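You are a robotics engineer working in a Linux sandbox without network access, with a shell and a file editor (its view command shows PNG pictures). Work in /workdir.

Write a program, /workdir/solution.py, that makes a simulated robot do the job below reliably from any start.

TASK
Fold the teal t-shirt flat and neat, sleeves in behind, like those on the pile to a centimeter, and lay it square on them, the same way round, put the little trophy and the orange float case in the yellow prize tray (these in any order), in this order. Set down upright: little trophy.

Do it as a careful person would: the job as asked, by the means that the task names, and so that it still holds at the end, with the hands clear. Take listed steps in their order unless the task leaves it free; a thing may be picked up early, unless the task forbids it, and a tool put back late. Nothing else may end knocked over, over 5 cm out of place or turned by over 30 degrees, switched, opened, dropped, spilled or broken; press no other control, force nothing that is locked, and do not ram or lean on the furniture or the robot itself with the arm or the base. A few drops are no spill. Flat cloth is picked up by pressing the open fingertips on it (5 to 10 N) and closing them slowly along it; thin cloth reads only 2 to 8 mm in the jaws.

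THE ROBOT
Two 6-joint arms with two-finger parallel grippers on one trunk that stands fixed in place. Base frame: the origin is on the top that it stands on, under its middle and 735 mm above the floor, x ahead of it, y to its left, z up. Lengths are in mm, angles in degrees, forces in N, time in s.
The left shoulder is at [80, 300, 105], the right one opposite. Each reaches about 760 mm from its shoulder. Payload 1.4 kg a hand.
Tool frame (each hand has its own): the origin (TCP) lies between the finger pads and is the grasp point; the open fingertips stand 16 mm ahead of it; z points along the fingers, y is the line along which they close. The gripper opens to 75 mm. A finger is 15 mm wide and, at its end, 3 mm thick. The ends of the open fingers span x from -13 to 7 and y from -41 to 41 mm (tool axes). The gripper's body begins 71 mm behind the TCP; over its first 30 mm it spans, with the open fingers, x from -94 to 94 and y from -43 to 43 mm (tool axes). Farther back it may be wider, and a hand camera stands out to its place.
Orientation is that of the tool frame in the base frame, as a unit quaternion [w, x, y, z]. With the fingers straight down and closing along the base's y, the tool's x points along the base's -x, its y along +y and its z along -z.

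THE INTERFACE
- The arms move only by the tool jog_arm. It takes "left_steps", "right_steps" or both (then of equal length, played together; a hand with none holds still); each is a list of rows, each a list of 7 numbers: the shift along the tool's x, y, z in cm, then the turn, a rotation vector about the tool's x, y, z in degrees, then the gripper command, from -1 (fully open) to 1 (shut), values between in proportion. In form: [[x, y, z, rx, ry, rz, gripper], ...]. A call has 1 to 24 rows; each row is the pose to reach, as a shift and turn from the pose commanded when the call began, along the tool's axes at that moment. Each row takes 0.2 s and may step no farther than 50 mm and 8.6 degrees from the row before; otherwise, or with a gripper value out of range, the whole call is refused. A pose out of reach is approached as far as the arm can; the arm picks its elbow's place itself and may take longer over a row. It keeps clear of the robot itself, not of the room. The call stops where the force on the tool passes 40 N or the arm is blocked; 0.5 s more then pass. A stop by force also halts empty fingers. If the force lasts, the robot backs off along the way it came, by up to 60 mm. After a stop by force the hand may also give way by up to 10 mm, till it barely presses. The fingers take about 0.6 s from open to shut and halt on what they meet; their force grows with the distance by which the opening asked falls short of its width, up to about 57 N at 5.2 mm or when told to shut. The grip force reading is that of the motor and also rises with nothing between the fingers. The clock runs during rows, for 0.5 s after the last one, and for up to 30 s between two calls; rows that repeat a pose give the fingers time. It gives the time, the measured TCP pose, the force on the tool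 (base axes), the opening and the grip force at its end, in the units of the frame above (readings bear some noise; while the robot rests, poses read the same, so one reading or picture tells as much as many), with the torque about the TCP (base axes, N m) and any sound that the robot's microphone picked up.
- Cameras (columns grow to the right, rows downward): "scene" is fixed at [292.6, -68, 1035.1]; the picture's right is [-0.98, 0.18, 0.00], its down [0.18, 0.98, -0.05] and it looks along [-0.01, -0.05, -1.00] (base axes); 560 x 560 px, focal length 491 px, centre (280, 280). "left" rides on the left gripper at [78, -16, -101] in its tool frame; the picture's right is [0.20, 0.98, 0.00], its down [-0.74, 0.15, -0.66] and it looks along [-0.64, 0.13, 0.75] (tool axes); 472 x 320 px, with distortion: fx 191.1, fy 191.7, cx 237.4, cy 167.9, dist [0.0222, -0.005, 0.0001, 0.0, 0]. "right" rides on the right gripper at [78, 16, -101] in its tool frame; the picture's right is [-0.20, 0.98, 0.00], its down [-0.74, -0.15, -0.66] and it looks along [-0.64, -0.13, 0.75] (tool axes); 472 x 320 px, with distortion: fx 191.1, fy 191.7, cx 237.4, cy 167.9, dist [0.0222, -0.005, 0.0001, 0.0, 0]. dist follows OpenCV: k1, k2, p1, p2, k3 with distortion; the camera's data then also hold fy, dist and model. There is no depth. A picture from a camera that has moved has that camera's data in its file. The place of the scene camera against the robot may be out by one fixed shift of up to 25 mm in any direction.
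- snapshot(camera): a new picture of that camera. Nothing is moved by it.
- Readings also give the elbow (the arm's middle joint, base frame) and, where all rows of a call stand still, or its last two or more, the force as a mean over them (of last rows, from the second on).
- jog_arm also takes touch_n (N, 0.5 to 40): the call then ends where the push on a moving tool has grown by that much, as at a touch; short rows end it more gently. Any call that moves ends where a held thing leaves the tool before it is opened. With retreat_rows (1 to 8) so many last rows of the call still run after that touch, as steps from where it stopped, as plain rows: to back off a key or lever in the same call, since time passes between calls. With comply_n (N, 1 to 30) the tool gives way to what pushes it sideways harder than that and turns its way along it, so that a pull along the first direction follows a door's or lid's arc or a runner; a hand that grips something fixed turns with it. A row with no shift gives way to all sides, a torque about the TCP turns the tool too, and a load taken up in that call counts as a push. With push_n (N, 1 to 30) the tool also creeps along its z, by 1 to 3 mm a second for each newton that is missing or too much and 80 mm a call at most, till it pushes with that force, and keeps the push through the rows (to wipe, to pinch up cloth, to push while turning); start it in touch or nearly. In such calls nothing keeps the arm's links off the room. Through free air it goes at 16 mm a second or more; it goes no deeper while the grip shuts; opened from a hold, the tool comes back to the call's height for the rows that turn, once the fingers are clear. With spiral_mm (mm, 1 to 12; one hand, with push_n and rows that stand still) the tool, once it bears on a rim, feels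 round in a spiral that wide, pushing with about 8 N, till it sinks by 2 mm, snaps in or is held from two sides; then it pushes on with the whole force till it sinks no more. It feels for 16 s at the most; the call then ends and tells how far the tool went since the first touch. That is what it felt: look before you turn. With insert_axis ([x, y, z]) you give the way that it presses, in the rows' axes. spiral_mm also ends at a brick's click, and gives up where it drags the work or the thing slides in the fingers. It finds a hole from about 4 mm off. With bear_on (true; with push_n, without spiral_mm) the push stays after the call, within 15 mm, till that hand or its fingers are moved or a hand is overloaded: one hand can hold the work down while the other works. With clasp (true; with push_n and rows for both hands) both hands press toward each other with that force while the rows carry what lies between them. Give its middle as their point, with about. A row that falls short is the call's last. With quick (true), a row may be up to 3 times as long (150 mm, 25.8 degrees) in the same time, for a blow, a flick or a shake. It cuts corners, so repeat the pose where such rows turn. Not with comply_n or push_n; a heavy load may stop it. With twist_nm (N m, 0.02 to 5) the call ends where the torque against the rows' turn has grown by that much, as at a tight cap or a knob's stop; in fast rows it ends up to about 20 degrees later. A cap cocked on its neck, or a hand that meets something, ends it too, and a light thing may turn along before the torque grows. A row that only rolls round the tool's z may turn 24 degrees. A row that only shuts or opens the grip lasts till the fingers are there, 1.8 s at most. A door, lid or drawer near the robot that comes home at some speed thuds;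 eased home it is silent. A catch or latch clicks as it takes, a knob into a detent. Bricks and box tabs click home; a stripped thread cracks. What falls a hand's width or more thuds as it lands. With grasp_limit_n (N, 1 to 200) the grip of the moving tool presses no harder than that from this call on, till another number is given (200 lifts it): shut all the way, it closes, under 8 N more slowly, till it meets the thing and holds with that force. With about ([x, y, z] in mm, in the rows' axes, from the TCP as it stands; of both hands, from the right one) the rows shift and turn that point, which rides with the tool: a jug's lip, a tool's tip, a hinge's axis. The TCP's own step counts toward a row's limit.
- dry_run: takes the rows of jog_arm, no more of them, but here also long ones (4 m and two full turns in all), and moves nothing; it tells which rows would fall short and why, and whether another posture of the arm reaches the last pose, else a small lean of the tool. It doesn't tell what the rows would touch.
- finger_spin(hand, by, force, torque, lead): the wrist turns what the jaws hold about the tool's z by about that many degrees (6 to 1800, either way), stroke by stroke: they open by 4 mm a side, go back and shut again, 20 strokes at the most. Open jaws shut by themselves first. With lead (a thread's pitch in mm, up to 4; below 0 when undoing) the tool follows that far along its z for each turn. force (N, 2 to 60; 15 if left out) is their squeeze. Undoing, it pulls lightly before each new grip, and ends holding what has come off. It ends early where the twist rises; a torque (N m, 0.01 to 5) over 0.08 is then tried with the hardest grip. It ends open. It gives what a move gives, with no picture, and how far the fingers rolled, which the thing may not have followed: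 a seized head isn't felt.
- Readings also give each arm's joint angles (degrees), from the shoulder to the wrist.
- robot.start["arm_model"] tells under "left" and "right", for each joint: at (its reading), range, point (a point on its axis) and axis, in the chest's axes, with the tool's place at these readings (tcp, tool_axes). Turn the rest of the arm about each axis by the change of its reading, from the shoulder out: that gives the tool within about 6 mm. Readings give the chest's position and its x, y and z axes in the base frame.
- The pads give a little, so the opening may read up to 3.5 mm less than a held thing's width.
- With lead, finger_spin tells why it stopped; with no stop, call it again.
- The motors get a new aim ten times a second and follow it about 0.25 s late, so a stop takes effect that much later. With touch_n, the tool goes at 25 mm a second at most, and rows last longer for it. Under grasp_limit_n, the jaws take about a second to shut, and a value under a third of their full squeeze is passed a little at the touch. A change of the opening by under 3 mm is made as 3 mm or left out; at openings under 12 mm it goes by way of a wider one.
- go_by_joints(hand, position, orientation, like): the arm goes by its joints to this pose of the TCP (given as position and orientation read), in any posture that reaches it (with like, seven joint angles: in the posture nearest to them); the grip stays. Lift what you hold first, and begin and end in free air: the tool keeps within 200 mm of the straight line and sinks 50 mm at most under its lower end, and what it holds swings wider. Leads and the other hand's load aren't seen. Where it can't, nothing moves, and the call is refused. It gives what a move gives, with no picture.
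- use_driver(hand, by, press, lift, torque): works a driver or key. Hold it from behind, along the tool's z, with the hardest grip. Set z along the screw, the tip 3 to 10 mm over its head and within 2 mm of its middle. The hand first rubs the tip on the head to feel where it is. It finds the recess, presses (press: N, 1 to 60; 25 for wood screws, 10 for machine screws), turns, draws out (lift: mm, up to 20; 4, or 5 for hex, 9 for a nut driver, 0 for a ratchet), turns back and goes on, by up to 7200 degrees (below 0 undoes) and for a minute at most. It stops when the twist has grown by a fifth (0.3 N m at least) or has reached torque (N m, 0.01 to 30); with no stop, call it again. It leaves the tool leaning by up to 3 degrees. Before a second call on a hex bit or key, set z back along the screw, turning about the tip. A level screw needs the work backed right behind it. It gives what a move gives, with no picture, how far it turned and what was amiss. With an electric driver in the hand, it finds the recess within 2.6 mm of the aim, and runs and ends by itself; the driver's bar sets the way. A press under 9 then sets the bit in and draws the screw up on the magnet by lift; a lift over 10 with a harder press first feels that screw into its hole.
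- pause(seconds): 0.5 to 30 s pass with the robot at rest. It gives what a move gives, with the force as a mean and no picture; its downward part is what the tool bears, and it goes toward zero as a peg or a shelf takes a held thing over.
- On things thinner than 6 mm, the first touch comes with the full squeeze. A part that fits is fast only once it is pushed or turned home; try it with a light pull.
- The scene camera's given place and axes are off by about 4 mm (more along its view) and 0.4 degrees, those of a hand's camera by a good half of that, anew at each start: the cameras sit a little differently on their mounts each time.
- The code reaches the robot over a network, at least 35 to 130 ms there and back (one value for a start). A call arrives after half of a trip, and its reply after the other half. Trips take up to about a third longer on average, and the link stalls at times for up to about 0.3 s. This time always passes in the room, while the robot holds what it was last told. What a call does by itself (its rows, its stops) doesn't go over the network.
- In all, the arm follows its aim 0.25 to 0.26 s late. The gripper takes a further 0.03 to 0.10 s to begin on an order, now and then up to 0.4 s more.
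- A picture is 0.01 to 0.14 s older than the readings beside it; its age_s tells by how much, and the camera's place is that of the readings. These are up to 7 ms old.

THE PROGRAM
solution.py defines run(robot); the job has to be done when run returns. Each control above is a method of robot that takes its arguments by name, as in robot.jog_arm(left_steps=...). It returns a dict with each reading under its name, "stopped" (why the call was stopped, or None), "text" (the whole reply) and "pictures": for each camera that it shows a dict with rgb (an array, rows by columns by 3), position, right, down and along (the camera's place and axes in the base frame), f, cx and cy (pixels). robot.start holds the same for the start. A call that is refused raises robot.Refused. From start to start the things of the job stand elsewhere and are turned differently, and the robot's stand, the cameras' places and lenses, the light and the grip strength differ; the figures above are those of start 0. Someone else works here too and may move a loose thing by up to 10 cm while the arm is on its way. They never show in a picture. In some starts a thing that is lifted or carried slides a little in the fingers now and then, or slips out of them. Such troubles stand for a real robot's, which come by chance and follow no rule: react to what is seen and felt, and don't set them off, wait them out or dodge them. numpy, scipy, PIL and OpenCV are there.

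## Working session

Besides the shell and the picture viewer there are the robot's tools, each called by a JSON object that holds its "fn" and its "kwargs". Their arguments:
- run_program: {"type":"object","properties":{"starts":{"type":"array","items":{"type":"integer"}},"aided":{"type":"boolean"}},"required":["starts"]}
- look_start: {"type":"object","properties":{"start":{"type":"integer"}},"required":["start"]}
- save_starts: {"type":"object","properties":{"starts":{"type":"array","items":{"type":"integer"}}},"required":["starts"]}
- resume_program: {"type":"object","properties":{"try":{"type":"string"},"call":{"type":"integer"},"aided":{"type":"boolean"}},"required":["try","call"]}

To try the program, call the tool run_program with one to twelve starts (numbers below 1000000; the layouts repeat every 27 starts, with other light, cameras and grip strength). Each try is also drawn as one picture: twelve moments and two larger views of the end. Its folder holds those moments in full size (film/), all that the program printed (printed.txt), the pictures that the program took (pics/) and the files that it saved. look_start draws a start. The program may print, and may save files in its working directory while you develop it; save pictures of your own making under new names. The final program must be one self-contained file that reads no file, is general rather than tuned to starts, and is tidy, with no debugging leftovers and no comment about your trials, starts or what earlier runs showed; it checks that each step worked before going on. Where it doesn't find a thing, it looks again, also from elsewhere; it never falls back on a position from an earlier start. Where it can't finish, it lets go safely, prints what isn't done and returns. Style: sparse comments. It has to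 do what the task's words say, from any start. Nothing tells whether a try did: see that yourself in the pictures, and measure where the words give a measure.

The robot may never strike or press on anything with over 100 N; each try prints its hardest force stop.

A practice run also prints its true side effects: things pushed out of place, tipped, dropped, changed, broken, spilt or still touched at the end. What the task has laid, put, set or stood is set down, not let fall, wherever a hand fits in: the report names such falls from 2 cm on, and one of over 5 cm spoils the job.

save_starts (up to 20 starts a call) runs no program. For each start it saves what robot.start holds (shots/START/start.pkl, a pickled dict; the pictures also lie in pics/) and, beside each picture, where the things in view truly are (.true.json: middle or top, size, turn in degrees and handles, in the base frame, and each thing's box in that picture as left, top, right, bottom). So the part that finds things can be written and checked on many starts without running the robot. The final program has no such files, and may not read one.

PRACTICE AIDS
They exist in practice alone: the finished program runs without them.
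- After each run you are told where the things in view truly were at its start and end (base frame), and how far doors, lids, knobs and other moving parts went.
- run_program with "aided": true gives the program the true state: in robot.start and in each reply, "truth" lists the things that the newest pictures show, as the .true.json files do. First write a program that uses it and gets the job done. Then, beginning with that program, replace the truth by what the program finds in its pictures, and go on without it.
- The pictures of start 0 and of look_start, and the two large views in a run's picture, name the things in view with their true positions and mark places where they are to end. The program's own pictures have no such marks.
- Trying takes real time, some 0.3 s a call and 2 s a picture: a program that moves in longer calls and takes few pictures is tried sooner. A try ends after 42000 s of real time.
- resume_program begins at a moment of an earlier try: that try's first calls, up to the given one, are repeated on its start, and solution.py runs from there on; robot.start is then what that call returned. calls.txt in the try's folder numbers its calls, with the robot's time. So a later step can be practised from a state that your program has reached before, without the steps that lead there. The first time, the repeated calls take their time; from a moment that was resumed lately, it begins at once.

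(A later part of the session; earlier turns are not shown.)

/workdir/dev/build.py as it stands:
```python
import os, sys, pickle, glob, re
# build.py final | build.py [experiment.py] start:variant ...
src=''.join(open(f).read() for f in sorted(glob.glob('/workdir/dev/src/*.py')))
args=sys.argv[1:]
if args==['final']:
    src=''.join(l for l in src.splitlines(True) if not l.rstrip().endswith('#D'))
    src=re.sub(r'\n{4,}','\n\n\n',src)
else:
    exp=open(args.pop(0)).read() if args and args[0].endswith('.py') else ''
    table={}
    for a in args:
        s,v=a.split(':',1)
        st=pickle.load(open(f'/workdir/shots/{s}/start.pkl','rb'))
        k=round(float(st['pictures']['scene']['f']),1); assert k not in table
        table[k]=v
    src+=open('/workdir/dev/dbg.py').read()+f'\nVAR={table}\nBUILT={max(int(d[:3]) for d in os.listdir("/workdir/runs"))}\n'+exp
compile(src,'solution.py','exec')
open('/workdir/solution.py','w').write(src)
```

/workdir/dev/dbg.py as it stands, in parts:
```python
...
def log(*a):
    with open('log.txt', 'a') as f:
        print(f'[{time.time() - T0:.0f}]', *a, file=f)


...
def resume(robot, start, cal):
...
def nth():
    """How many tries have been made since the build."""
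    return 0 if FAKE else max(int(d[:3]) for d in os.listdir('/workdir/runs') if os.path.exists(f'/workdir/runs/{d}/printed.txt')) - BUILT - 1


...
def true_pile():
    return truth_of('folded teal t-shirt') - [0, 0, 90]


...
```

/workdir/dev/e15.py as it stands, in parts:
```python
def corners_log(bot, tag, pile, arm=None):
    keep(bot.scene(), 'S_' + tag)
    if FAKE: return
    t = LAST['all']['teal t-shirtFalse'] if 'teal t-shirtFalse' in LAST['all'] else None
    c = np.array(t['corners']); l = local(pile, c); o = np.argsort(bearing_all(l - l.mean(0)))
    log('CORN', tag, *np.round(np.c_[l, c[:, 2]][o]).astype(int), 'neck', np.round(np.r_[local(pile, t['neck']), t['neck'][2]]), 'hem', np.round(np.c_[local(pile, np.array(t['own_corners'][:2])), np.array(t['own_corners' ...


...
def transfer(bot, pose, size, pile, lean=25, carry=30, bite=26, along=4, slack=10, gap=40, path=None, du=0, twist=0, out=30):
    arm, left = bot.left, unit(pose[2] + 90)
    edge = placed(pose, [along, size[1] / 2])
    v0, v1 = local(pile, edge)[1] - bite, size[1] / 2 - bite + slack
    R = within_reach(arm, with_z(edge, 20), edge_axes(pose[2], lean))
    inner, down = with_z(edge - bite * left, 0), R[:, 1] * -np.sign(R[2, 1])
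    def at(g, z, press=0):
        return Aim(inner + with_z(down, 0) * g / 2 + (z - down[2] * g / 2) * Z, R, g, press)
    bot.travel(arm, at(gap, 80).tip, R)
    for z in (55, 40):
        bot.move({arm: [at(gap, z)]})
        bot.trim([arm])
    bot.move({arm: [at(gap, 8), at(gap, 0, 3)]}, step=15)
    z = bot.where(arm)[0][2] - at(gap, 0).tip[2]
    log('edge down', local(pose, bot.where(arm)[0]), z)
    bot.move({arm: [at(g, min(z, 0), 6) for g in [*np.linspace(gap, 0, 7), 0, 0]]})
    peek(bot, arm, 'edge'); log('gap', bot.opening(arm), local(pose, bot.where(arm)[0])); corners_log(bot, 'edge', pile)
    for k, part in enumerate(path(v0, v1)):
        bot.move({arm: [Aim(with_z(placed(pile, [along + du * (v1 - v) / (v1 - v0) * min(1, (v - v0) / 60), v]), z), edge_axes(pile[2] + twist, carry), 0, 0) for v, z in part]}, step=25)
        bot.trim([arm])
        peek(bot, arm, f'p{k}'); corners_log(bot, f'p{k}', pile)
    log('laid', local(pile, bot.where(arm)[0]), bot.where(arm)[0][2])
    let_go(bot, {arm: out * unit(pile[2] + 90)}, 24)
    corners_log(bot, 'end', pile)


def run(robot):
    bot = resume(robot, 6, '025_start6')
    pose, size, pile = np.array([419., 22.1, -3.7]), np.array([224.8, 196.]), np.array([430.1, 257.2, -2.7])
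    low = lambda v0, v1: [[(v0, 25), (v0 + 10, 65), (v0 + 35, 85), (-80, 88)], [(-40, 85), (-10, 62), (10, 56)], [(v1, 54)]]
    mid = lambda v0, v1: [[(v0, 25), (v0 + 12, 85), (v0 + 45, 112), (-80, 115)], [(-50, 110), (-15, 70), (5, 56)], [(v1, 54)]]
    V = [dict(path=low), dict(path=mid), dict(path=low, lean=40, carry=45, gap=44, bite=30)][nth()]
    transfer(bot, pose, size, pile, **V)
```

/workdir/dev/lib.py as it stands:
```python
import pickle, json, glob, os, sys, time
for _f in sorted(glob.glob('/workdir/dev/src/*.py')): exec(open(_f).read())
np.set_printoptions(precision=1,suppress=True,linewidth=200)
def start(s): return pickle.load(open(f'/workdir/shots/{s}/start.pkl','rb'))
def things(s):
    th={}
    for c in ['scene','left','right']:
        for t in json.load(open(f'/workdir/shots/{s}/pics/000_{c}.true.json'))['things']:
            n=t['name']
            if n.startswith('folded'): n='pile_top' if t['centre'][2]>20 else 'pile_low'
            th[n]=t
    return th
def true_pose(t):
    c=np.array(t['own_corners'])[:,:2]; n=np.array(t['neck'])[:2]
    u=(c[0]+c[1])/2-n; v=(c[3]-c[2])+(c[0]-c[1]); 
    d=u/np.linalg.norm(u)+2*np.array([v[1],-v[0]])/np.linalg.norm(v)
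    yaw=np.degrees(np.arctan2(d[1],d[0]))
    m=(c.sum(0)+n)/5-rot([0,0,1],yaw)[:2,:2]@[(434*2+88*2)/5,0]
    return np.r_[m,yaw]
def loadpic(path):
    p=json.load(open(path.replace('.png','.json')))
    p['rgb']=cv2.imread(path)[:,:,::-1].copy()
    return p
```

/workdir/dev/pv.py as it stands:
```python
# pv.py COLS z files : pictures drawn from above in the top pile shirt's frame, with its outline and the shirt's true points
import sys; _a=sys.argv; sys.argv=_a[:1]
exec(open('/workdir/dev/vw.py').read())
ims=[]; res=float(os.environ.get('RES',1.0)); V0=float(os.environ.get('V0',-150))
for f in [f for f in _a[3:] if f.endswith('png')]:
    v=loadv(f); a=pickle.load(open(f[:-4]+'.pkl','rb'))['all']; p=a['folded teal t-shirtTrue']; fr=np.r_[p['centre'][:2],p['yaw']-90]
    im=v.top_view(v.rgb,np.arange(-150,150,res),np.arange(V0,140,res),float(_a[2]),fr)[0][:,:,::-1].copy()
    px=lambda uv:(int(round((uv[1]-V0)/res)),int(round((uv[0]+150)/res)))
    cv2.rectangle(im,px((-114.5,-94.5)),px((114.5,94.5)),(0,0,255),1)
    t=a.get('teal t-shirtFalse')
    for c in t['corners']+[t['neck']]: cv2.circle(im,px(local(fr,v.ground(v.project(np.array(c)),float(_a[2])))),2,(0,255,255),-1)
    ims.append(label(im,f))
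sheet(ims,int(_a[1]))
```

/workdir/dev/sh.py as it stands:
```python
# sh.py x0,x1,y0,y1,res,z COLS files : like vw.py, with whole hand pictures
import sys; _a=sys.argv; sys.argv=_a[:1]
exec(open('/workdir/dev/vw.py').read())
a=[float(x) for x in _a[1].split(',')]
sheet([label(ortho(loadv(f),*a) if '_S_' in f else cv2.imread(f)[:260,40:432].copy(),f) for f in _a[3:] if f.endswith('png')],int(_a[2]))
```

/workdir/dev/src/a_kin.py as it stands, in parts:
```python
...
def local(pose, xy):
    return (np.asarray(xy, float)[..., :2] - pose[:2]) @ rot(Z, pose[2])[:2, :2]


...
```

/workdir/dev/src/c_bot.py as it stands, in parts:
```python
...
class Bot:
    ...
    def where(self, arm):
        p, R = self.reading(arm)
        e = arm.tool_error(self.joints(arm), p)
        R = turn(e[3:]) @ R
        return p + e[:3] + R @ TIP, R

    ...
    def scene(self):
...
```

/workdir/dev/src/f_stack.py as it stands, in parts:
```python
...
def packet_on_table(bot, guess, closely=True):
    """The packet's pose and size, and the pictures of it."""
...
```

```bash
cd /workdir; for r in 026 027 028; do grep -E "\] (CORN|gap|edge down|laid)" runs/${r}_start6/log.txt | cut -d']' -f2- | sed 's/  */ /g;s/\[ /[/g'; done; V0=-340 RES=1.6 python3 dev/pv.py 5 35 runs/02[678]_start6/v/*_S_*.png; cp dev/o.png dev/o2.png;  python3 dev/sh.py 150,620,-160,160,1.4,10 4 runs/02[678]_start6/v/*_l_*.png; python3 -c "
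import cv2,numpy as np
a=cv2.imread('dev/o2.png');b=cv2.imread('dev/o.png');b=cv2.resize(b,(a.shape[1],int(b.shape[0]*a.shape[1]/b.shape[1])));cv2.imwrite('dev/o.png',np.vstack([a,b]))"
```

```text
 t=178.9 l aim=[185. 485. 205.] d=[-1.7 2.1 -0.2] dr=[0.7 0.7 0.3] F=[1.3 0.8 0.6] gap=69.6 gf=0.1 
 t=179.7 r aim=[185. -485. 205.] d=[0.1 -0.9 0.4] dr=[-0. -0.1 0.2] F=[0.7 0.4 -0.5] gap=70.1 gf=0.0 
 t=181.3 l aim=[428.8 111.8 88.5] d=[-0.4 -2.6 0.2] dr=[0.1 -0.4 -0.6] F=[-1.6 0.7 -1.7] gap=69.6 gf=0.1 
 t=182.5 l aim=[428.8 111.8 63.5] d=[-0.9 -2.5 2.3] dr=[0.1 -0.2 -0.5] F=[0. -1.5 0.9] gap=39.6 gf=0.0 
 t=183.3 l aim=[428.8 111.8 48.5] d=[0.4 1. 3.2] dr=[0.1 0. -0.1] F=[4.8 -1. 3.6] gap=39.6 gf=0.0 
 t=184.7 l aim=[428.8 111.8 8.5] d=[-0.8 2.3 -1. ] dr=[0.5 0.3 -0.1] F=[4.6 -0.8 5.2] gap=39.4 gf=0.0 
 edge down [3. 92.4] -0.9768195530526373
 t=187.1 l aim=[427.6 93.7 -1. ] d=[-1.1 7.7 0.9] dr=[0.9 0.4 0.1] F=[-1.6 2.9 5.7] gap=2.6 gf=50.3 
 gap 2.6 [2.4 79.6]
 CORN edge [-115 -291 4] [11 -392 13] [158 -215 12] [71 -92 22] neck [-42. -264. 37.] hem [-53. -177. 13. 66. -100. 26.] top 67.0 pile [-0.2 2.8] 1
 t=189.4 l aim=[430.3 177.1 88. ] d=[0.6 2.7 -4.9] dr=[0.5 0.6 0.3] F=[-2.2 0.2 -1.7] gap=2.6 gf=50.1 
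 CORN p0 [-120 -203 4] [12 -296 13] [152 -122 16] [16 -65 83] neck [-49. -177. 39.] hem [-59. -90. 48. 12. -91. 21.] top 93.0 pile [-0.2 2.8] 1
 t=191.2 l aim=[434.6 267. 56. ] d=[-0.8 -3.1 0.5] dr=[0.1 0.3 0.1] F=[5.4 -0.7 -0.6] gap=2.6 gf=50.1 
 CORN p1 [-116 -140 5] [14 -232 10] [157 -73 48] [-12 11 65] neck [-46. -124. 48.] hem [-67. -57. 44. 13. -86. 22.] top 79.0 pile [-1.7 13.7] 3
 t=192.6 l aim=[438. 338.9 54. ] d=[0.3 -1.1 1.1] dr=[0. -2.8 0.3] F=[-12.8 -5.6 -3. ] gap=2.6 gf=49.9 
 CORN p2 [-100 -90 18] [39 -166 4] [160 17 46] [-10 85 63] neck [-37. -76. 70.] hem [-71. 17. 46. 22. -27. 43.] top 90.0 pile [-11.5 50.3] 16
 laid [4.4 80.9] 55.11434003947594
 t=194.8 l aim=[439.4 368.9 114. ] d=[1.5 2.5 -3.6] dr=[3.1 -14.1 -0.1] F=[10.4 5.2 2.5] gap=23.6 gf=0.1 
 t=196.3 l aim=[185. 485. 205.] d=[-0. 0.6 -0.6] dr=[-0.2 0.3 0. ] F=[1.5 1.9 -0.6] gap=23.6 gf=0.1 
 CORN end [-100 -90 18] [39 -166 4] [162 14 44] [-1 87 52] neck [-35. -78. 69.] hem [-70. 17. 46. 22. -27. 43.] top 87.0 pile [-11.5 50.3] 16
 t=178.9 l aim=[185. 485. 205.] d=[-1.7 2.1 -0.2] dr=[0.7 0.7 0.3] F=[1.3 0.8 0.6] gap=69.6 gf=0.1 
 t=179.7 r aim=[185. -485. 205.] d=[0.1 -0.9 0.4] dr=[-0. -0.1 0.2] F=[0.7 0.4 -0.5] gap=70.1 gf=0.0 
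 t=181.3 l aim=[428.8 111.8 88.5] d=[-0.4 -2.6 0.2] dr=[0.1 -0.4 -0.6] F=[-1.6 0.7 -1.7] gap=69.6 gf=0.1 
 t=182.5 l aim=[428.8 111.8 63.5] d=[-0.9 -2.5 2.3] dr=[0.1 -0.2 -0.5] F=[0. -1.5 0.9] gap=39.6 gf=0.0 
 t=183.3 l aim=[428.8 111.8 48.5] d=[0.4 1. 3.2] dr=[0.1 0. -0.1] F=[4.8 -1. 3.6] gap=39.6 gf=0.0 
 t=184.7 l aim=[428.8 111.8 8.5] d=[-0.8 2.3 -1. ] dr=[0.5 0.3 -0.1] F=[4.6 -0.8 5.2] gap=39.4 gf=0.0 
 edge down [3. 92.4] -0.9768195530526373
 t=187.1 l aim=[427.6 93.7 -1. ] d=[-0.3 9.3 0.8] dr=[1.2 0.4 0.1] F=[-1. 2.9 6.1] gap=3.5 gf=17.3 
 gap 3.5 [3.1 81.3]
 CORN edge [-115 -291 4] [11 -392 13] [158 -215 12] [70 -92 22] neck [-42. -264. 37.] hem [-52. -177. 13. 66. -99. 27.] top 67.0 pile [-0.2 2.8] 1
 t=189.7 l aim=[430.3 177.1 115. ] d=[1.3 2. -1.8] dr=[0.7 -0.1 0. ] F=[-0.4 0.4 -0.1] gap=3.4 gf=16.6 
 CORN p0 [-118 -177 4] [12 -271 11] [145 -95 24] [-79 -77 59] neck [-48. -156. 41.] hem [-71. -85. 77. -14. -90. 23.] top 123.0 pile [-0.2 2.8] 1
 t=191.6 l aim=[434.3 262. 56. ] d=[-1.1 -2. 2.5] dr=[0.1 0.3 -0.3] F=[1. -1.4 1.5] gap=3.4 gf=16.7 
 CORN p1 [-116 -149 4] [16 -237 8] [141 -89 35] [16 9 46] neck [-49. -129. 46.] hem [-87. -47. 59. -17. -91. 38.] top 86.0 pile [-0.2 2.8] 1
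 t=193.2 l aim=[438. 338.9 54. ] d=[-0.2 -1.5 2.1] dr=[-0.2 -2.7 0.1] F=[5.7 0.6 -0.7] gap=3.4 gf=16.3 
 CORN p2 [-103 -101 21] [38 -161 3] [143 -9 58] [-12 85 63] neck [-44. -83. 82.] hem [-84. 24. 54. -11. -19. 43.] top 105.0 pile [-0.2 2.8] 1
 laid [3.9 80.5] 56.148955265250265
 t=195.5 l aim=[439.4 368.9 114. ] d=[0.2 1.8 -3.1] dr=[2.8 -14.2 0.2] F=[3.2 1.5 0.3] gap=24.4 gf=0.1 
 t=196.9 l aim=[185. 485. 205.] d=[0.2 -0.2 -1.2] dr=[-0.2 0.6 0.1] F=[2.8 3.5 5.9] gap=24.4 gf=0.1 
 CORN end [-103 -101 21] [38 -161 3] [144 -10 57] [20 94 45] neck [-44. -83. 82.] hem [-84. 23. 54. -11. -19. 43.] top 105.0 pile [-0.2 2.8] 1
 t=178.9 l aim=[185. 485. 205.] d=[-1.7 2.1 -0.2] dr=[0.7 0.7 0.3] F=[1.3 0.8 0.6] gap=69.6 gf=0.1 
 t=179.7 r aim=[185. -485. 205.] d=[0.1 -0.9 0.4] dr=[-0. -0.1 0.2] F=[0.7 0.4 -0.5] gap=70.1 gf=0.0 
 t=181.2 l aim=[428.5 106.5 94.1] d=[-2.7 -2.4 -0.2] dr=[0. -0. -0.6] F=[-11.6 0.6 -2.3] gap=69.6 gf=0.1 
 t=182.5 l aim=[428.5 106.5 69.1] d=[-0.6 -0.9 2.5] dr=[0. -0.4 -0.5] F=[0.3 0.6 0.6] gap=43.6 gf=0.0 
 t=183.2 l aim=[428.5 106.5 54.1] d=[-0.3 -1.1 2.6] dr=[0. -0.4 -0.5] F=[1.9 0.4 2.2] gap=43.6 gf=0.0 
 t=184.6 l aim=[428.5 106.5 14.1] d=[1.1 1.4 7.9] dr=[0.3 -0.2 0.2] F=[-0.6 -0.3 4.8] gap=43.5 gf=0.1 
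 edge down [5. 86.3] 7.929283070646402
 t=187.0 l aim=[427.4 89.7 0. ] d=[0.7 7.1 -0. ] dr=[0.8 0.5 0.2] F=[0.4 2.3 6. ] gap=0.0 gf=12.3 
 gap 0.0 [4.2 75.1]
 CORN edge [-115 -291 4] [11 -392 13] [158 -215 12] [71 -92 2] neck [-41. -264. 37.] hem [-51. -178. 13. 65. -101. 27.] top 67.0 pile [-0.2 2.8] 1
 t=189.6 l aim=[430.3 177.1 88. ] d=[0.7 2.1 -0. ] dr=[0.3 -0. 0.1] F=[10.9 2. 0.9] gap=0.0 gf=13.0 
 CORN p0 [-115 -291 4] [11 -392 13] [158 -215 12] [70 -92 22] neck [-41. -264. 37.] hem [-52. -177. 13. 66. -99. 28.] top 67.0 pile [-0.2 2.8] 1
 t=191.3 l aim=[434.6 267. 56. ] d=[0.8 -0.1 1.5] dr=[0.1 -1. -0. ] F=[0.5 -0.7 0.9] gap=0.0 gf=12.7 
 CORN p1 [-115 -291 4] [11 -392 13] [158 -215 12] [70 -92 22] neck [-41. -264. 37.] hem [-52. -177. 13. 66. -99. 28.] top 67.0 pile [-0.2 2.8] 1
 t=192.7 l aim=[437.8 334.9 54. ] d=[-1.8 -0.5 -2. ] dr=[0.7 -9.9 0.1] F=[-4.9 -3.8 -1.3] gap=0.0 gf=12.6 
 CORN p2 [-115 -291 4] [11 -392 13] [158 -215 12] [70 -92 22] neck [-41. -264. 37.] hem [-52. -177. 13. 66. -99. 28.] top 67.0 pile [-0.2 2.8] 1
 laid [2.2 77.4] 51.98450236443331
 t=195.1 l aim=[439.2 364.9 114. ] d=[0.4 0.1 -3. ] dr=[4.2 -23.9 -0.1] F=[5.7 1.8 -0.9] gap=24.0 gf=0.1 
 t=196.6 l aim=[185. 485. 205.] d=[-0.1 -0.2 -1.2] dr=[-0.1 0.5 -0.2] F=[2.7 3.9 6.1] gap=24.0 gf=0.1 
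 CORN end [-115 -291 4] [11 -392 13] [158 -215 12] [70 -92 22] neck [-41. -264. 37.] hem [-52. -177. 13. 66. -99. 28.] top 67.0 pile [-0.2 2.8] 1
```

View /workdir/dev/o.png

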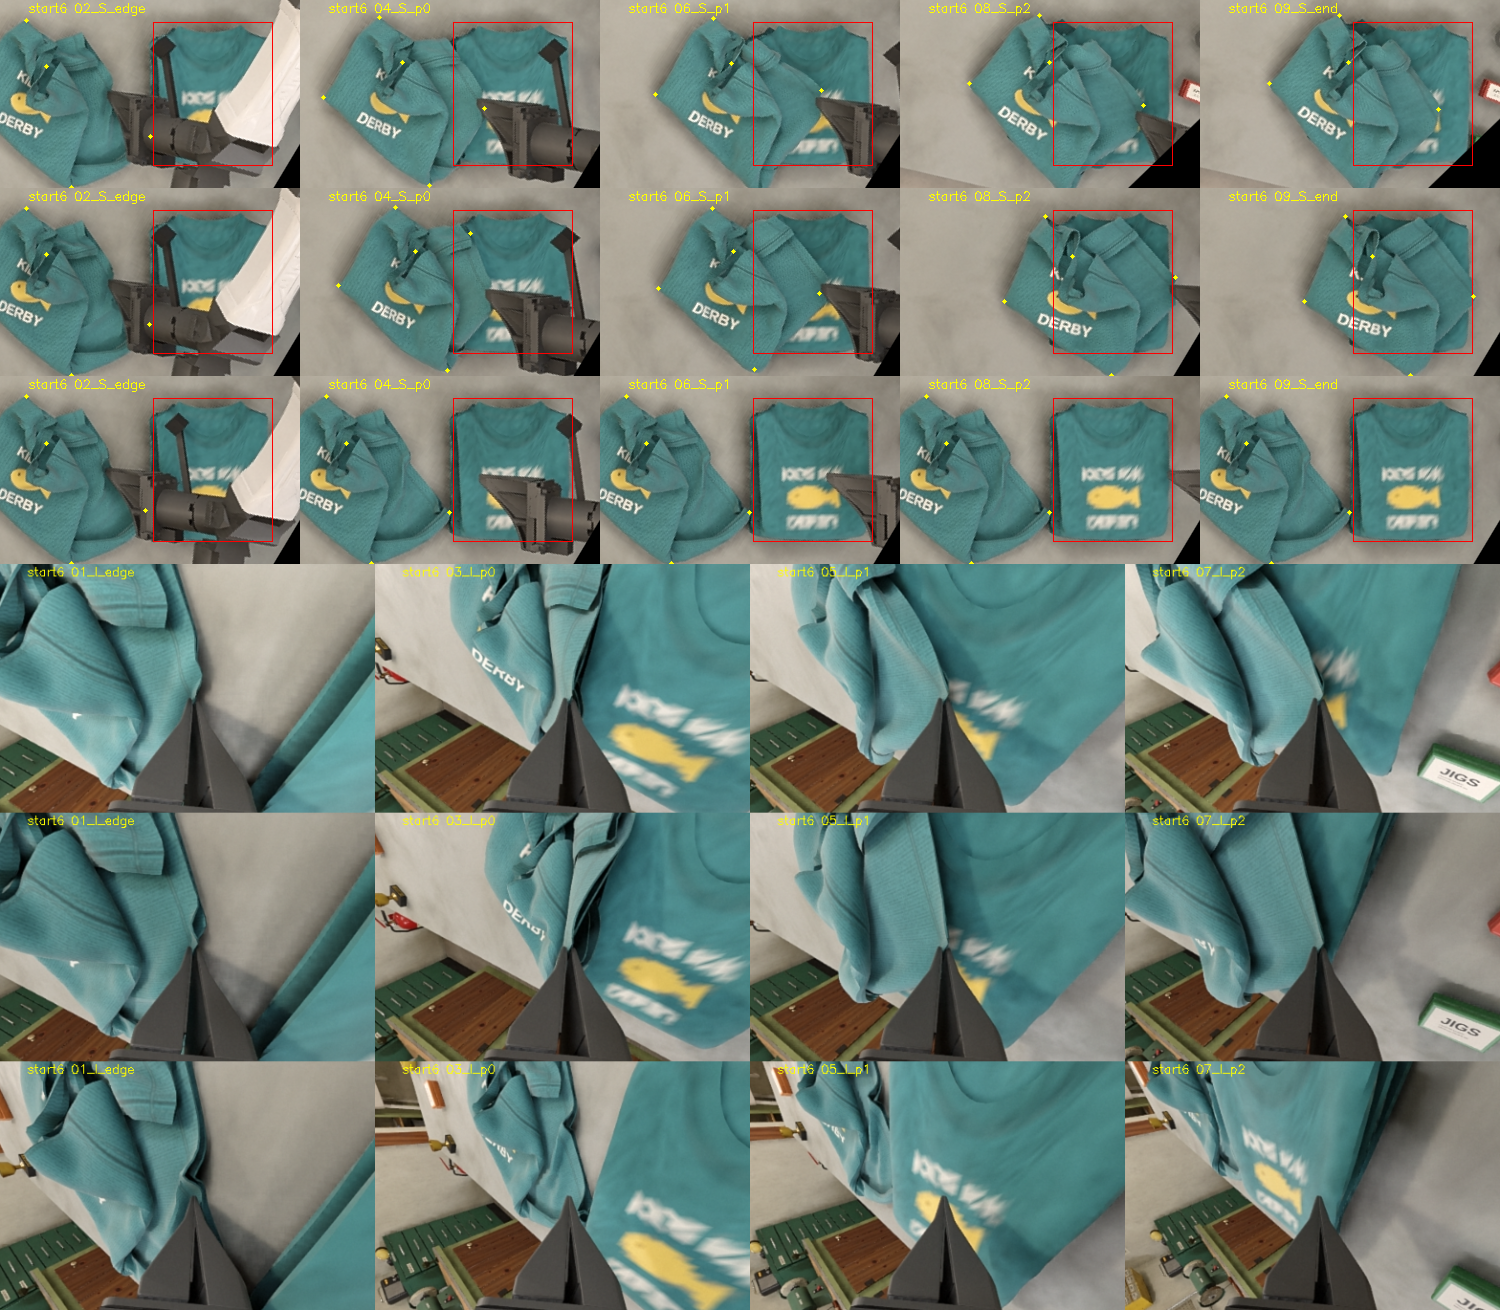

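```bash
cd /workdir; for s in 7 12 0; do grep -E "\] (pile \[|packet )" runs/025_start$s/log.txt | cut -c1-100 | sed -n '1p;$p'; grep -B5 "edge down" runs/025_start$s/log.txt | cut -c1-50 | sed -n 2p; grep -c miss runs/025_start$s/log.txt; done; awk '$2>194 && $2<210' runs/025_start7/calls.txt | tr '\n' ';'; echo; awk '$2>170 && $2<178' runs/025_start12/calls.txt | tr '\n' ';'; grep -h gaps runs/025_start{6,7,12}/log.txt | tr '\n' ' '
```

```text
[97] pile [445.7 343.  -26.6] 0.25 true [482. 328. -22.]
[2687] STATE onpile centre [25.1  1.8] neck [-80.3  -9. ] top 85.0 corners [-44.1 -67.4 -55.6   9.4 
[2359]  t=200.9 l aim=[428.4 195.1  90. ] d=[ 0.5 
0
[90] pile [351.5 284.3   5.7] 0.6597222222222222 true [352. 287.   6.]
[2408] STATE onpile centre [15.8  2.1] neck [-81.1   7.8] top 78.0 corners [-56.8 -50.9 -64.2  26.2 
[2028]  t=176.4 l aim=[372.4 146.   90. ] d=[-1.3 
0
[93] pile [414.6 433.1   5.9] 0.7430555555555556 true [414. 431.   7.]
[2610] STATE onpile centre [21.2 -3.3] neck [-83.   -9.5] top 82.0 corners [-64.4 -52.7 -67.   19.  
[2274]  t=200.2 l aim=[431.8 290.9  90. ] d=[ 2.6 
0
187 194.6 s go_by_joints;188 194.7 s snapshot;189 196.0 s go_by_joints;190 196.1 s snapshot;191 197.4 s go_by_joints;192 197.5 s snapshot;193 199.2 s go_by_joints;194 200.9 s go_by_joints;195 201.7 s jog_arm;196 202.6 s jog_arm;197 204.0 s jog_arm;198 206.0 s jog_arm;199 206.1 s snapshot;200 206.2 s snapshot;
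162 170.3 s go_by_joints;163 170.3 s snapshot;164 171.4 s go_by_joints;165 171.4 s snapshot;166 172.8 s go_by_joints;167 172.9 s snapshot;168 174.7 s go_by_joints;169 176.4 s go_by_joints;170 177.7 s jog_arm;[353] gaps [2.4, 1.6] [815] gaps [1.8, 1.9] [1126] gaps [2.5, 3.0] [366] gaps [2.7, 1.7] [853] gaps [2.3, 2.1] [1203] gaps [2.9, 3.4] [325] gaps [2.2, 1.8] [736] gaps [1.8, 1.9] [1008] gaps [4.5, 2.9] 
```

```bash
cd /workdir; grep -E "\] (pile|packet \[)" runs/025_start7/log.txt | cut -c1-100;  grep -E "\] (pile\? )" runs/025_start*/log.txt | cut -c1-100 | awk '{print $1,$3,$4,$5,$6}' | head -30; python3 - <<'E'
import re
s=open('dev/e15.py').read()
s=s[:s.index('def run(robot)')]+'''def run(robot):
    bot = resume(robot, 7, '025_start7')
    bot.scene()
    pile = true_pile()
    pose, size, _ = packet_on_table(bot, np.array([387.3, 114.8, -23.3]))
    low = lambda v0, v1: [[(v0, 25), (v0 + 10, 65), (v0 + 35, 85), (-80, 88)], [(-40, 85), (-10, 62), (10, 56)], [(v1, 54)]]
    mid = lambda v0, v1: [[(v0, 25), (v0 + 12, 85), (v0 + 45, 112), (-80, 115)], [(-50, 110), (-15, 70), (5, 56)], [(v1, 54)]]
    V = [dict(path=mid), dict(path=low)][nth()]
    transfer(bot, pose, size, pile, **V)
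'''
s=s.replace("log('CORN'","log('CORN'")
open('dev/e15.py','w').write(s)
E
python3 dev/build.py dev/e15.py && python3 dev/fake.py 7 | tail -3
```

```text
[82] pile? [468. 336. -21.] 0.5928772787775698
[85] pile? [460. 340. -21.] 0.5479561941964286
[97] pile [445.7 343.  -26.6] 0.25 true [482. 328. -22.]
[100] pile? [476. 332. -24.] 0.5725914064585002
[112] pile [482.3 329.3 -23.4] 0.7569444444444444 true [482. 328. -22.]
[1429] STATE halfheld centre [355.1  -0.7] neck [462.4 -14.9] top 52.0 corners [435.4  46.9 435.7 -2
[1512] STATE half centre [355.1  -0.7] neck [472.7  -9.9] top 39.0 corners [434.5  47.1 435.7 -20.6 
[1701] packet [358.3  92.1 190.8] [229.2 191.6] 0.8775840112928152
[1701] STATE packet centre [13.1  2.7] neck [-105.8    9.1] top 39.0 corners [-67.5 -46.1 -69.1  20.
[2050] packet [345.2  89.1 -19.5] [230.3 194.3] 0.884599756196668
[2050] STATE packet centre [11.2  0.6] neck [-107.8    4.2] top 38.0 corners [-68.2 -50.8 -73.2  17.
[2218] packet [383.7 118.1 -27.4] [230.4 194. ] 2.70863270321243
[2218] STATE packet centre [13.3 -1.1] neck [-106.1   -0.9] top 38.0 corners [-64.7 -54.9 -71.   13.
[2356] packet [387.3 114.8 -23.3] [231.8 193.9] 2.6972510199828212
[2356] STATE packet centre [13.  -0.7] neck [-106.1    0.3] top 38.0 corners [-64.4 -53.6 -71.7  14.
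[2453] STATE edge centre [11.8  2. ] neck [-107.3    3. ] top 37.0 corners [-64.8 -52.7 -72.9  16.7 
[2581] STATE over centre [ 23.8 -38. ] neck [-78.5 -40.9] top 167.0 corners [-43.2 -99.7 -50.1 -20.9
[2636] STATE laid centre [25.1  1.8] neck [-80.7  -8. ] top 92.0 corners [-44.1 -67.4 -54.6   9.8  2
[2687] STATE onpile centre [25.1  1.8] neck [-80.3  -9. ] top 85.0 corners [-44.1 -67.4 -55.6   9.4 
runs/025_start0/log.txt:[77] [408. 436. 6.] 0.604594822998539
runs/025_start0/log.txt:[80] [412. 436. 6.] 0.7025392002657699
runs/025_start12/log.txt:[75] [348. 288. 6.] 0.7625956291251008
runs/025_start12/log.txt:[78] [348. 284. 6.] 0.4754130906608978
runs/025_start15/log.txt:[77] [388. 260. 15.] 0.7333603896103896
runs/025_start15/log.txt:[80] [392. 264. 15.] 0.445413961038961
runs/025_start16/log.txt:[75] [284. 324. -6.] 0.5594038485136428
runs/025_start16/log.txt:[78] [284. 320. -3.] 0.36690637724195646
runs/025_start16/log.txt:[80] [284. 324. -3.] 0.33146809375416336
runs/025_start2/log.txt:[81] [336. 384. 15.] 0.6663961038961039
runs/025_start2/log.txt:[84] [336. 388. 15.] 0.5328733766233766
runs/025_start20/log.txt:[79] [492. 448. 0.] 0.6026516673362796
runs/025_start20/log.txt:[82] [504. 448. -3.] 0.6386889999718974
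runs/025_start22/log.txt:[81] [424. 320. 6.] 0.6267633034499698
runs/025_start22/log.txt:[83] [428. 320. 6.] 0.528617443744332
runs/025_start25/log.txt:[80] [284. 328. 6.] 0.666666469858424
runs/025_start25/log.txt:[83] [284. 328. 6.] 0.4242241031841999
runs/025_start26/log.txt:[74] [420. 352. 15.] 0.5060876127961395
runs/025_start26/log.txt:[76] [424. 352. 15.] 0.5038555194805194
runs/025_start6/log.txt:[79] [420. 260. 0.] 0.6082763181435817
runs/025_start6/log.txt:[82] [424. 256. -3.] 0.4122701838529177
runs/025_start7/log.txt:[82] [468. 336. -21.] 0.5928772787775698
runs/025_start7/log.txt:[85] [460. 340. -21.] 0.5479561941964286
runs/025_start7/log.txt:[100] [476. 332. -24.] 0.5725914064585002
runs/025_start9/log.txt:[73] [428. 456. 6.] 0.6041917597176037
runs/025_start9/log.txt:[76] [436. 456. 6.] 0.6590084151268389
[0] gap 3.5 [ 0.7 71. ]
[1] laid [ 4. 77.] 53.97921901959569
7 calls 16 t 22
```

{"fn": "resume_program", "kwargs": {"try": "025_start7", "call": 193, "aided": true}}

```text
start 7: the program ran to its end; ended at 229 s after 32 calls; force stops 0; side effects: none; picture: runs/029_start7/film.png
truly, at the start (base frame, mm): teal t-shirt middle [406.0, -60.0, 2.0], its own corners (two of the hem, then the upper outer ends) [[637.0, 107.0, 2.0], [637.0, -226.0, 2.0], [291.0, -312.0, 3.0], [291.0, 192.0, 3.0]], the middle of its top edge [203.0, -60.0, 2.0], 100% lying open; little trophy middle [521.0, -291.0, 26.0], turned 59.0 degrees; derby tray top [376.0, -390.0, 4.0], turned 80.0 degrees; orange float case middle [518.0, -419.0, 11.0], turned 113.0 degrees; folded teal t-shirt middle [482.0, 328.0, 31.0], turned 68.0 degrees; folded teal t-shirt middle [484.0, 319.0, 10.0], turned 65.0 degrees; sinker tin middle [352.0, 505.0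, 8.0], turned 90.0 degrees; spoon case middle [442.0, 507.0, 8.0], turned 82.0 degrees; jig case middle [532.0, 510.0, 8.0], turned 96.0 degrees; yellow prize tray middle [376.0, -390.0, 14.0], turned 80.0 degrees; flat box left back ear middle [355.0, 591.0, 2.0], turned to 0.0 degrees (shut 90.0, open 0.0); flat box left side middle [449.0, 591.0, 2.0], turned to 0.0 degrees (shut 90.0, open 0.0); flat box left front ear middle [545.0, 591.0, 2.0], turned to -0.0 degrees (shut 90.0, open 0.0); flat box middle [449.0, 705.0, 2.0], turned 90.0 degrees; flat box front wall middle [543.0, 705.0, 2.0], turned to -0.0 degrees (shut 90.0, open 0.0)
truly, at the end (base frame, mm): teal t-shirt middle [459.0, 261.0, 39.0], its own corners (two of the hem, then the upper outer ends) [[373.0, 207.0, 15.0], [331.0, 239.0, 5.0], [447.0, 275.0, 59.0], [404.0, 219.0, 19.0]], the middle of its top edge [376.0, 334.0, 49.0], 31% lying open; little trophy middle [521.0, -291.0, 26.0], turned 59.0 degrees; derby tray top [376.0, -390.0, 4.0], turned 80.0 degrees; orange float case middle [518.0, -419.0, 11.0], turned 113.0 degrees; yellow prize tray middle [376.0, -390.0, 14.0], turned 80.0 degrees; folded teal t-shirt middle [486.0, 338.0, 31.0], turned 68.0 degrees; folded teal t-shirt middle [486.0, 326.0, 10.0], turned 65.0 degrees; jig case middle [532.0, 510.0, 8.0], turned 96.0 degrees; flat box left front ear middle [545.0, 591.0, 2.0], turned to -0.0 degrees (shut 90.0, open 0.0)
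truly, parts that move: flat box left back ear turns from 90 (shut) to 0 (open) degrees: 0 at the start, 0 to 0 on the way, 0 at the end; flat box left side turns from 90 (shut) to 0 (open) degrees: 0 at the start, 0 to 0 on the way, 0 at the end; flat box left front ear turns from 90 (shut) to 0 (open) degrees: -0 at the start, -0 to -0 on the way, -0 at the end; flat box front wall turns from 90 (shut) to 0 (open) degrees: -0 at the start, -0 to -0 on the way, -0 at the end; flat box wall top turns from 90 (shut) to 0 (open) degrees: -0 at the start, -0 to -0 on the way, -0 at the end; flat box inner wall turns from 90 (shut) to 0 (open) degrees: 0 at the start, 0 to 0 on the way, 0 at the end
```

```bash
cd /workdir; cat > dev/x.sh <<'E'
# x.sh runfolders : transfer experiment summary + pictures
cd /workdir
for r in "$@"; do echo == $r; grep -E "^\[[0-9]+\] (CORN|gap|edge down|laid|packet|union|print|on pile)" runs/$r/log.txt | cut -d']' -f2- | sed 's/  */ /g;s/\[ /[/g'; done
V0=-340 RES=1.6 python3 dev/pv.py 5 35 $(for r in "$@"; do ls runs/$r/v/*_S_*.png | grep -v packet; done); cp dev/o.png dev/o2.png
python3 dev/sh.py 150,620,-160,160,1.4,10 4 $(for r in "$@"; do ls runs/$r/v/*_l_*.png | grep -v packet; done)
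python3 -c "
import cv2,numpy as np
a=cv2.imread('dev/o2.png');b=cv2.imread('dev/o.png');b=cv2.resize(b,(a.shape[1],int(b.shape[0]*a.shape[1]/b.shape[1])));cv2.imwrite('dev/o.png',np.vstack([a,b]))"
E
bash dev/x.sh 029_start7
```

```text
== 029_start7
 packet [389.8 120.4 -33.2] [220.2 199.1] 2.763358386274608
 edge down [4. 92.5] 0.8480976562630005
 gap 4.4 [1.4 80.4]
 CORN edge [-110 -299 15] [70 -342 19] [83 -144 13] [-84 -123 14] neck [-107. -205. 4.] hem [-93. -224. 20. -108. -190. 2.] top 36.0 pile [0. 0.] 0
 CORN p0 [-65 -274 9] [113 -247 24] [59 -86 59] [-73 -63 52] neck [-93. -160. 26.] hem [-81. -202. 24. -114. -186. 5.] top 128.0 pile [0. 0.] 0
 CORN p1 [-77 -233 9] [112 -192 43] [32 -1 61] [-84 -36 42] neck [-92. -103. 50.] hem [-73. -189. 22. -112. -188. 5.] top 76.0 pile [0. 0.] 0
 CORN p2 [-46 -212 7] [110 -104 47] [24 77 60] [-95 43 51] neck [-100. -31. 49.] hem [-56. -153. 16. -107. -138. 5.] top 83.0 pile [-0. 10.8] 0
 laid [2.9 78.8] 51.13653701600789
 CORN end [-46 -212 7] [113 -108 37] [28 74 47] [-112 4 48] neck [-101. -34. 49.] hem [-56. -153. 15. -107. -139. 5.] top 80.0 pile [-0. 10.8] 0
```

View /workdir/dev/o.png

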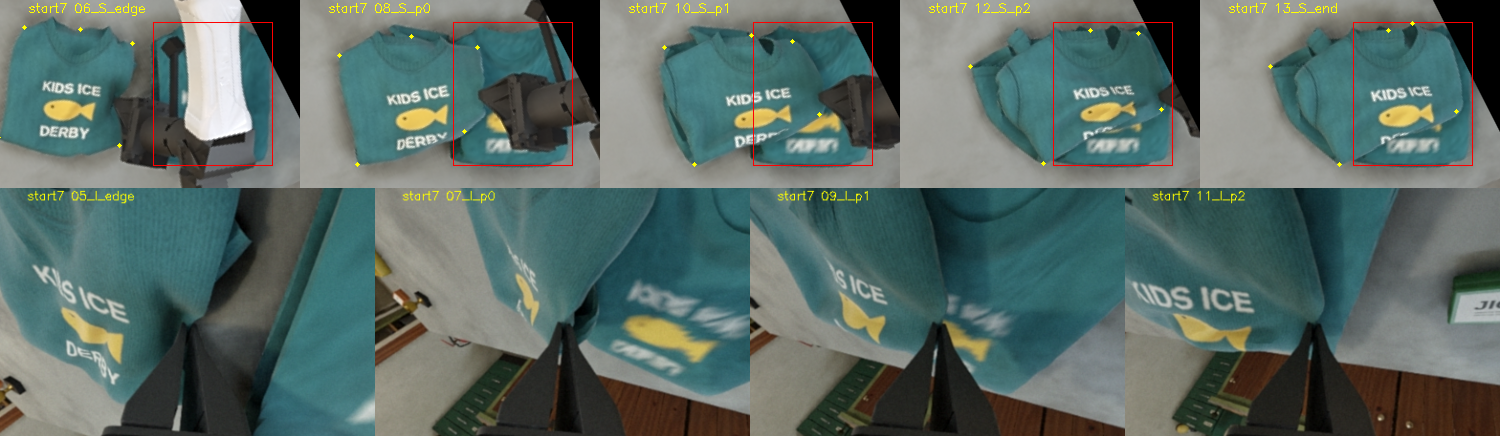

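```bash
cd /workdir; python3 dev/sh.py 150,620,-160,160,1.4,10 3 runs/025_start0/v/{28,29,30}_l_packet.png runs/025_start12/v/{22,23,24}_l_packet.png runs/025_start22/v/{27,28,29}_l_packet.png runs/025_start0/v/0{3,4,5}_l_packet.png
```

```text
(no output)
```

View /workdir/dev/o.png

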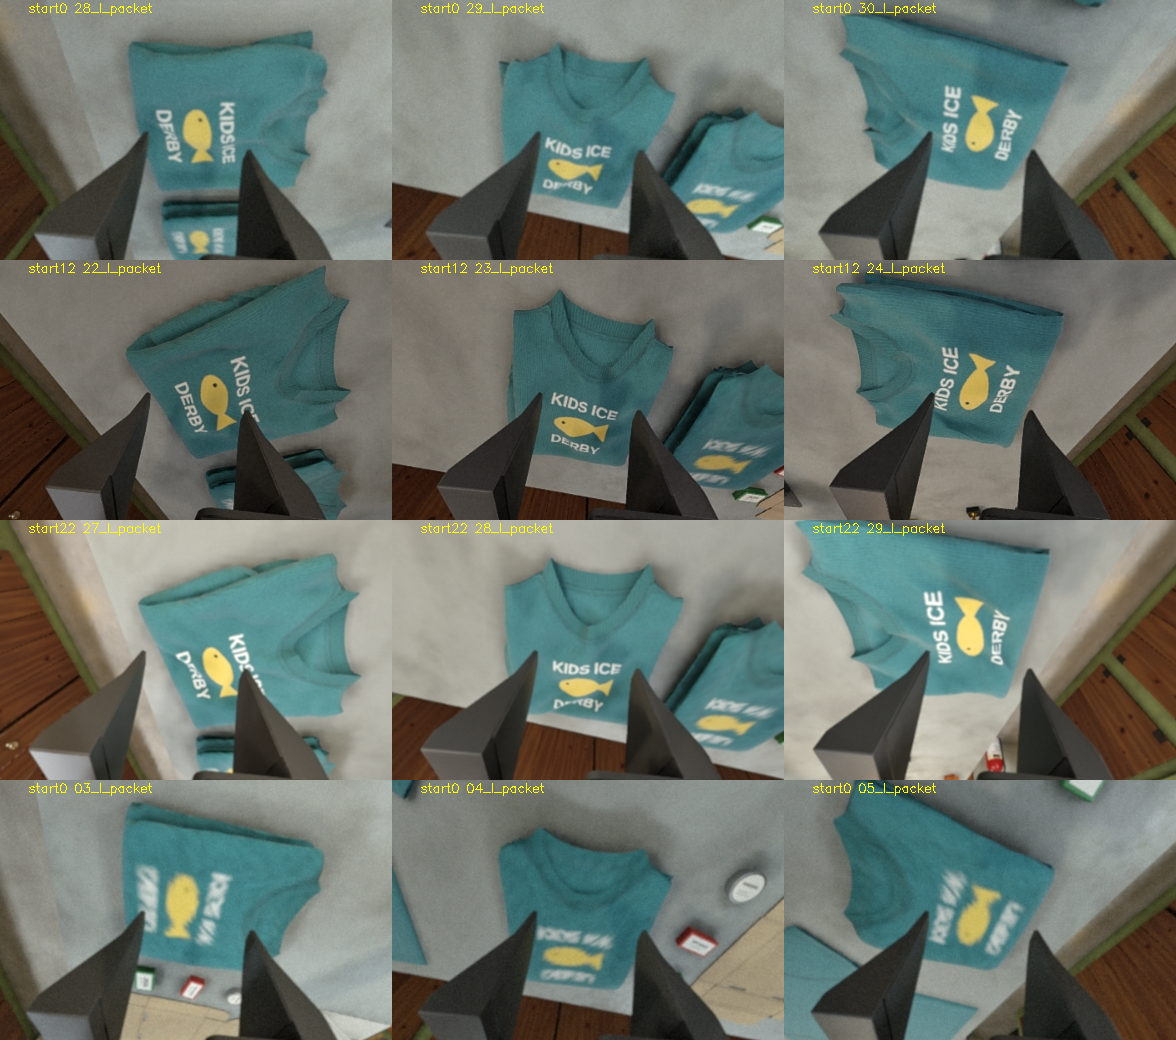

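```bash
cd /workdir; python3 - <<'E'
s=open('dev/e15.py').read()
s=s.replace("""    for k, part in enumerate(path(v0, v1)):""","""    v0, v1 = local(pile, bot.where(arm)[0])[1], local(pose, bot.where(arm)[0])[1] + slack
    for k, part in enumerate(path(v0, v1)):""")
s=s[:s.index('def run(robot)')]+'''def run(robot):
    bot = resume(robot, 7, '025_start7')
    bot.scene()
    pile = true_pile()
    pose, size = np.array([389.8, 120.4, -33.2]), np.array([220.2, 199.1])
    wig = lambda v, z, a=10, n=3: [(v + a, z), (v + a, z), (v - a, z), (v - a, z)] * n + [(v, z)]
    up = lambda v0, top: [(v0, 30), (v0 + 15, 100), (v0 + 55, top), (-50, top + 5)]
    high = lambda v0, v1: [up(v0, 150) + [(v1 - 60, 150)], [(v1 - 26, 112), (v1 - 10, 75), (v1 - 4, 56)], wig(v1, 54)]
    two = lambda v0, v1: [[(v0, 30), (v0 + 15, 100), (v0 + 55, 135), (-45, 140)], [(-28, 100), (-20, 58)], [(v1, 56)]]
    V = [dict(path=high), dict(path=two)][nth()]
    transfer(bot, pose, size, pile, **dict(dict(lean=10, bite=40, gap=54, slack=0, carry=20), **V))
'''
open('dev/e15.py','w').write(s)
E
python3 dev/build.py dev/e15.py && python3 dev/fake.py 7 | tail -3
```

```text
[0] gap 3.5 [ 0.2 60. ]
[2] laid [ 4. 60.] 53.981492192445074
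7 calls 12 t 20
```

{"fn": "resume_program", "kwargs": {"try": "025_start7", "call": 193, "aided": true}}

```text
start 7: the program ran to its end; ended at 225 s after 24 calls; force stops 0; side effects: none; picture: runs/030_start7/film.png
truly, at the start (base frame, mm): teal t-shirt middle [406.0, -60.0, 2.0], its own corners (two of the hem, then the upper outer ends) [[637.0, 107.0, 2.0], [637.0, -226.0, 2.0], [291.0, -312.0, 3.0], [291.0, 192.0, 3.0]], the middle of its top edge [203.0, -60.0, 2.0], 100% lying open; little trophy middle [521.0, -291.0, 26.0], turned 59.0 degrees; derby tray top [376.0, -390.0, 4.0], turned 80.0 degrees; orange float case middle [518.0, -419.0, 11.0], turned 113.0 degrees; folded teal t-shirt middle [482.0, 328.0, 31.0], turned 68.0 degrees; folded teal t-shirt middle [484.0, 319.0, 10.0], turned 65.0 degrees; sinker tin middle [352.0, 505.0, 8.0], turned 90.0 degrees; spoon case middle [442.0, 507.0, 8.0], turned 82.0 degrees; jig case middle [532.0, 510.0, 8.0], turned 96.0 degrees; yellow prize tray middle [376.0, -390.0, 14.0], turned 80.0 degrees; flat box left back ear middle [355.0, 591.0, 2.0], turned to 0.0 degrees (shut 90.0, open 0.0); flat box left side middle [449.0, 591.0, 2.0], turned to 0.0 degrees (shut 90.0, open 0.0); flat box left front ear middle [545.0, 591.0, 2.0], turned to -0.0 degrees (shut 90.0, open 0.0); flat box middle [449.0, 705.0, 2.0], turned 90.0 degrees; flat box front wall middle [543.0, 705.0, 2.0], turned to -0.0 degrees (shut 90.0, open 0.0)
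truly, at the end (base frame, mm): teal t-shirt middle [478.0, 280.0, 46.0], its own corners (two of the hem, then the upper outer ends) [[387.0, 215.0, 34.0], [367.0, 256.0, 17.0], [478.0, 291.0, 53.0], [414.0, 230.0, 38.0]], the middle of its top edge [403.0, 333.0, 48.0], 29% lying open; little trophy middle [521.0, -291.0, 26.0], turned 59.0 degrees; derby tray top [376.0, -390.0, 4.0], turned 80.0 degrees; orange float case middle [518.0, -419.0, 11.0], turned 113.0 degrees; yellow prize tray middle [376.0, -390.0, 14.0], turned 80.0 degrees; folded teal t-shirt middle [482.0, 328.0, 31.0], turned 68.0 degrees; folded teal t-shirt middle [484.0, 319.0, 10.0], turned 65.0 degrees; jig case middle [532.0, 510.0, 8.0], turned 96.0 degrees; flat box left front ear middle [545.0, 591.0, 2.0], turned to -0.0 degrees (shut 90.0, open 0.0)
truly, parts that move: flat box left back ear turns from 90 (shut) to 0 (open) degrees: 0 at the start, 0 to 0 on the way, 0 at the end; flat box left side turns from 90 (shut) to 0 (open) degrees: 0 at the start, 0 to 0 on the way, 0 at the end; flat box left front ear turns from 90 (shut) to 0 (open) degrees: -0 at the start, -0 to -0 on the way, -0 at the end; flat box front wall turns from 90 (shut) to 0 (open) degrees: -0 at the start, -0 to -0 on the way, -0 at the end; flat box inner wall turns from 90 (shut) to 0 (open) degrees: 0 at the start, 0 to 0 on the way, 0 at the end
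```

{"fn": "resume_program", "kwargs": {"try": "025_start7", "call": 193, "aided": true}}

```text
start 7: the program ran to its end; ended at 222 s after 24 calls; force stops 0; side effects: none; picture: runs/031_start7/film.png
truly, at the start (base frame, mm): teal t-shirt middle [406.0, -60.0, 2.0], its own corners (two of the hem, then the upper outer ends) [[637.0, 107.0, 2.0], [637.0, -226.0, 2.0], [291.0, -312.0, 3.0], [291.0, 192.0, 3.0]], the middle of its top edge [203.0, -60.0, 2.0], 100% lying open; little trophy middle [521.0, -291.0, 26.0], turned 59.0 degrees; derby tray top [376.0, -390.0, 4.0], turned 80.0 degrees; orange float case middle [518.0, -419.0, 11.0], turned 113.0 degrees; folded teal t-shirt middle [482.0, 328.0, 31.0], turned 68.0 degrees; folded teal t-shirt middle [484.0, 319.0, 10.0], turned 65.0 degrees; sinker tin middle [352.0, 505.0, 8.0], turned 90.0 degrees; spoon case middle [442.0, 507.0, 8.0], turned 82.0 degrees; jig case middle [532.0, 510.0, 8.0], turned 96.0 degrees; yellow prize tray middle [376.0, -390.0, 14.0], turned 80.0 degrees; flat box left back ear middle [355.0, 591.0, 2.0], turned to 0.0 degrees (shut 90.0, open 0.0); flat box left side middle [449.0, 591.0, 2.0], turned to 0.0 degrees (shut 90.0, open 0.0); flat box left front ear middle [545.0, 591.0, 2.0], turned to -0.0 degrees (shut 90.0, open 0.0); flat box middle [449.0, 705.0, 2.0], turned 90.0 degrees; flat box front wall middle [543.0, 705.0, 2.0], turned to -0.0 degrees (shut 90.0, open 0.0)
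truly, at the end (base frame, mm): teal t-shirt middle [467.0, 265.0, 41.0], its own corners (two of the hem, then the upper outer ends) [[373.0, 207.0, 23.0], [345.0, 267.0, 7.0], [460.0, 281.0, 47.0], [399.0, 222.0, 27.0]], the middle of its top edge [385.0, 328.0, 49.0], 30% lying open; little trophy middle [521.0, -291.0, 26.0], turned 59.0 degrees; derby tray top [376.0, -390.0, 4.0], turned 80.0 degrees; orange float case middle [518.0, -419.0, 11.0], turned 113.0 degrees; yellow prize tray middle [376.0, -390.0, 14.0], turned 80.0 degrees; folded teal t-shirt middle [482.0, 328.0, 31.0], turned 68.0 degrees; folded teal t-shirt middle [484.0, 319.0, 10.0], turned 65.0 degrees; jig case middle [532.0, 510.0, 8.0], turned 96.0 degrees; flat box left front ear middle [545.0, 591.0, 2.0], turned to -0.0 degrees (shut 90.0, open 0.0)
truly, parts that move: flat box left back ear turns from 90 (shut) to 0 (open) degrees: 0 at the start, 0 to 0 on the way, 0 at the end; flat box left side turns from 90 (shut) to 0 (open) degrees: 0 at the start, 0 to 0 on the way, 0 at the end; flat box left front ear turns from 90 (shut) to 0 (open) degrees: -0 at the start, -0 to -0 on the way, -0 at the end; flat box front wall turns from 90 (shut) to 0 (open) degrees: -0 at the start, -0 to -0 on the way, -0 at the end; flat box inner wall turns from 90 (shut) to 0 (open) degrees: 0 at the start, 0 to 0 on the way, 0 at the end
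```

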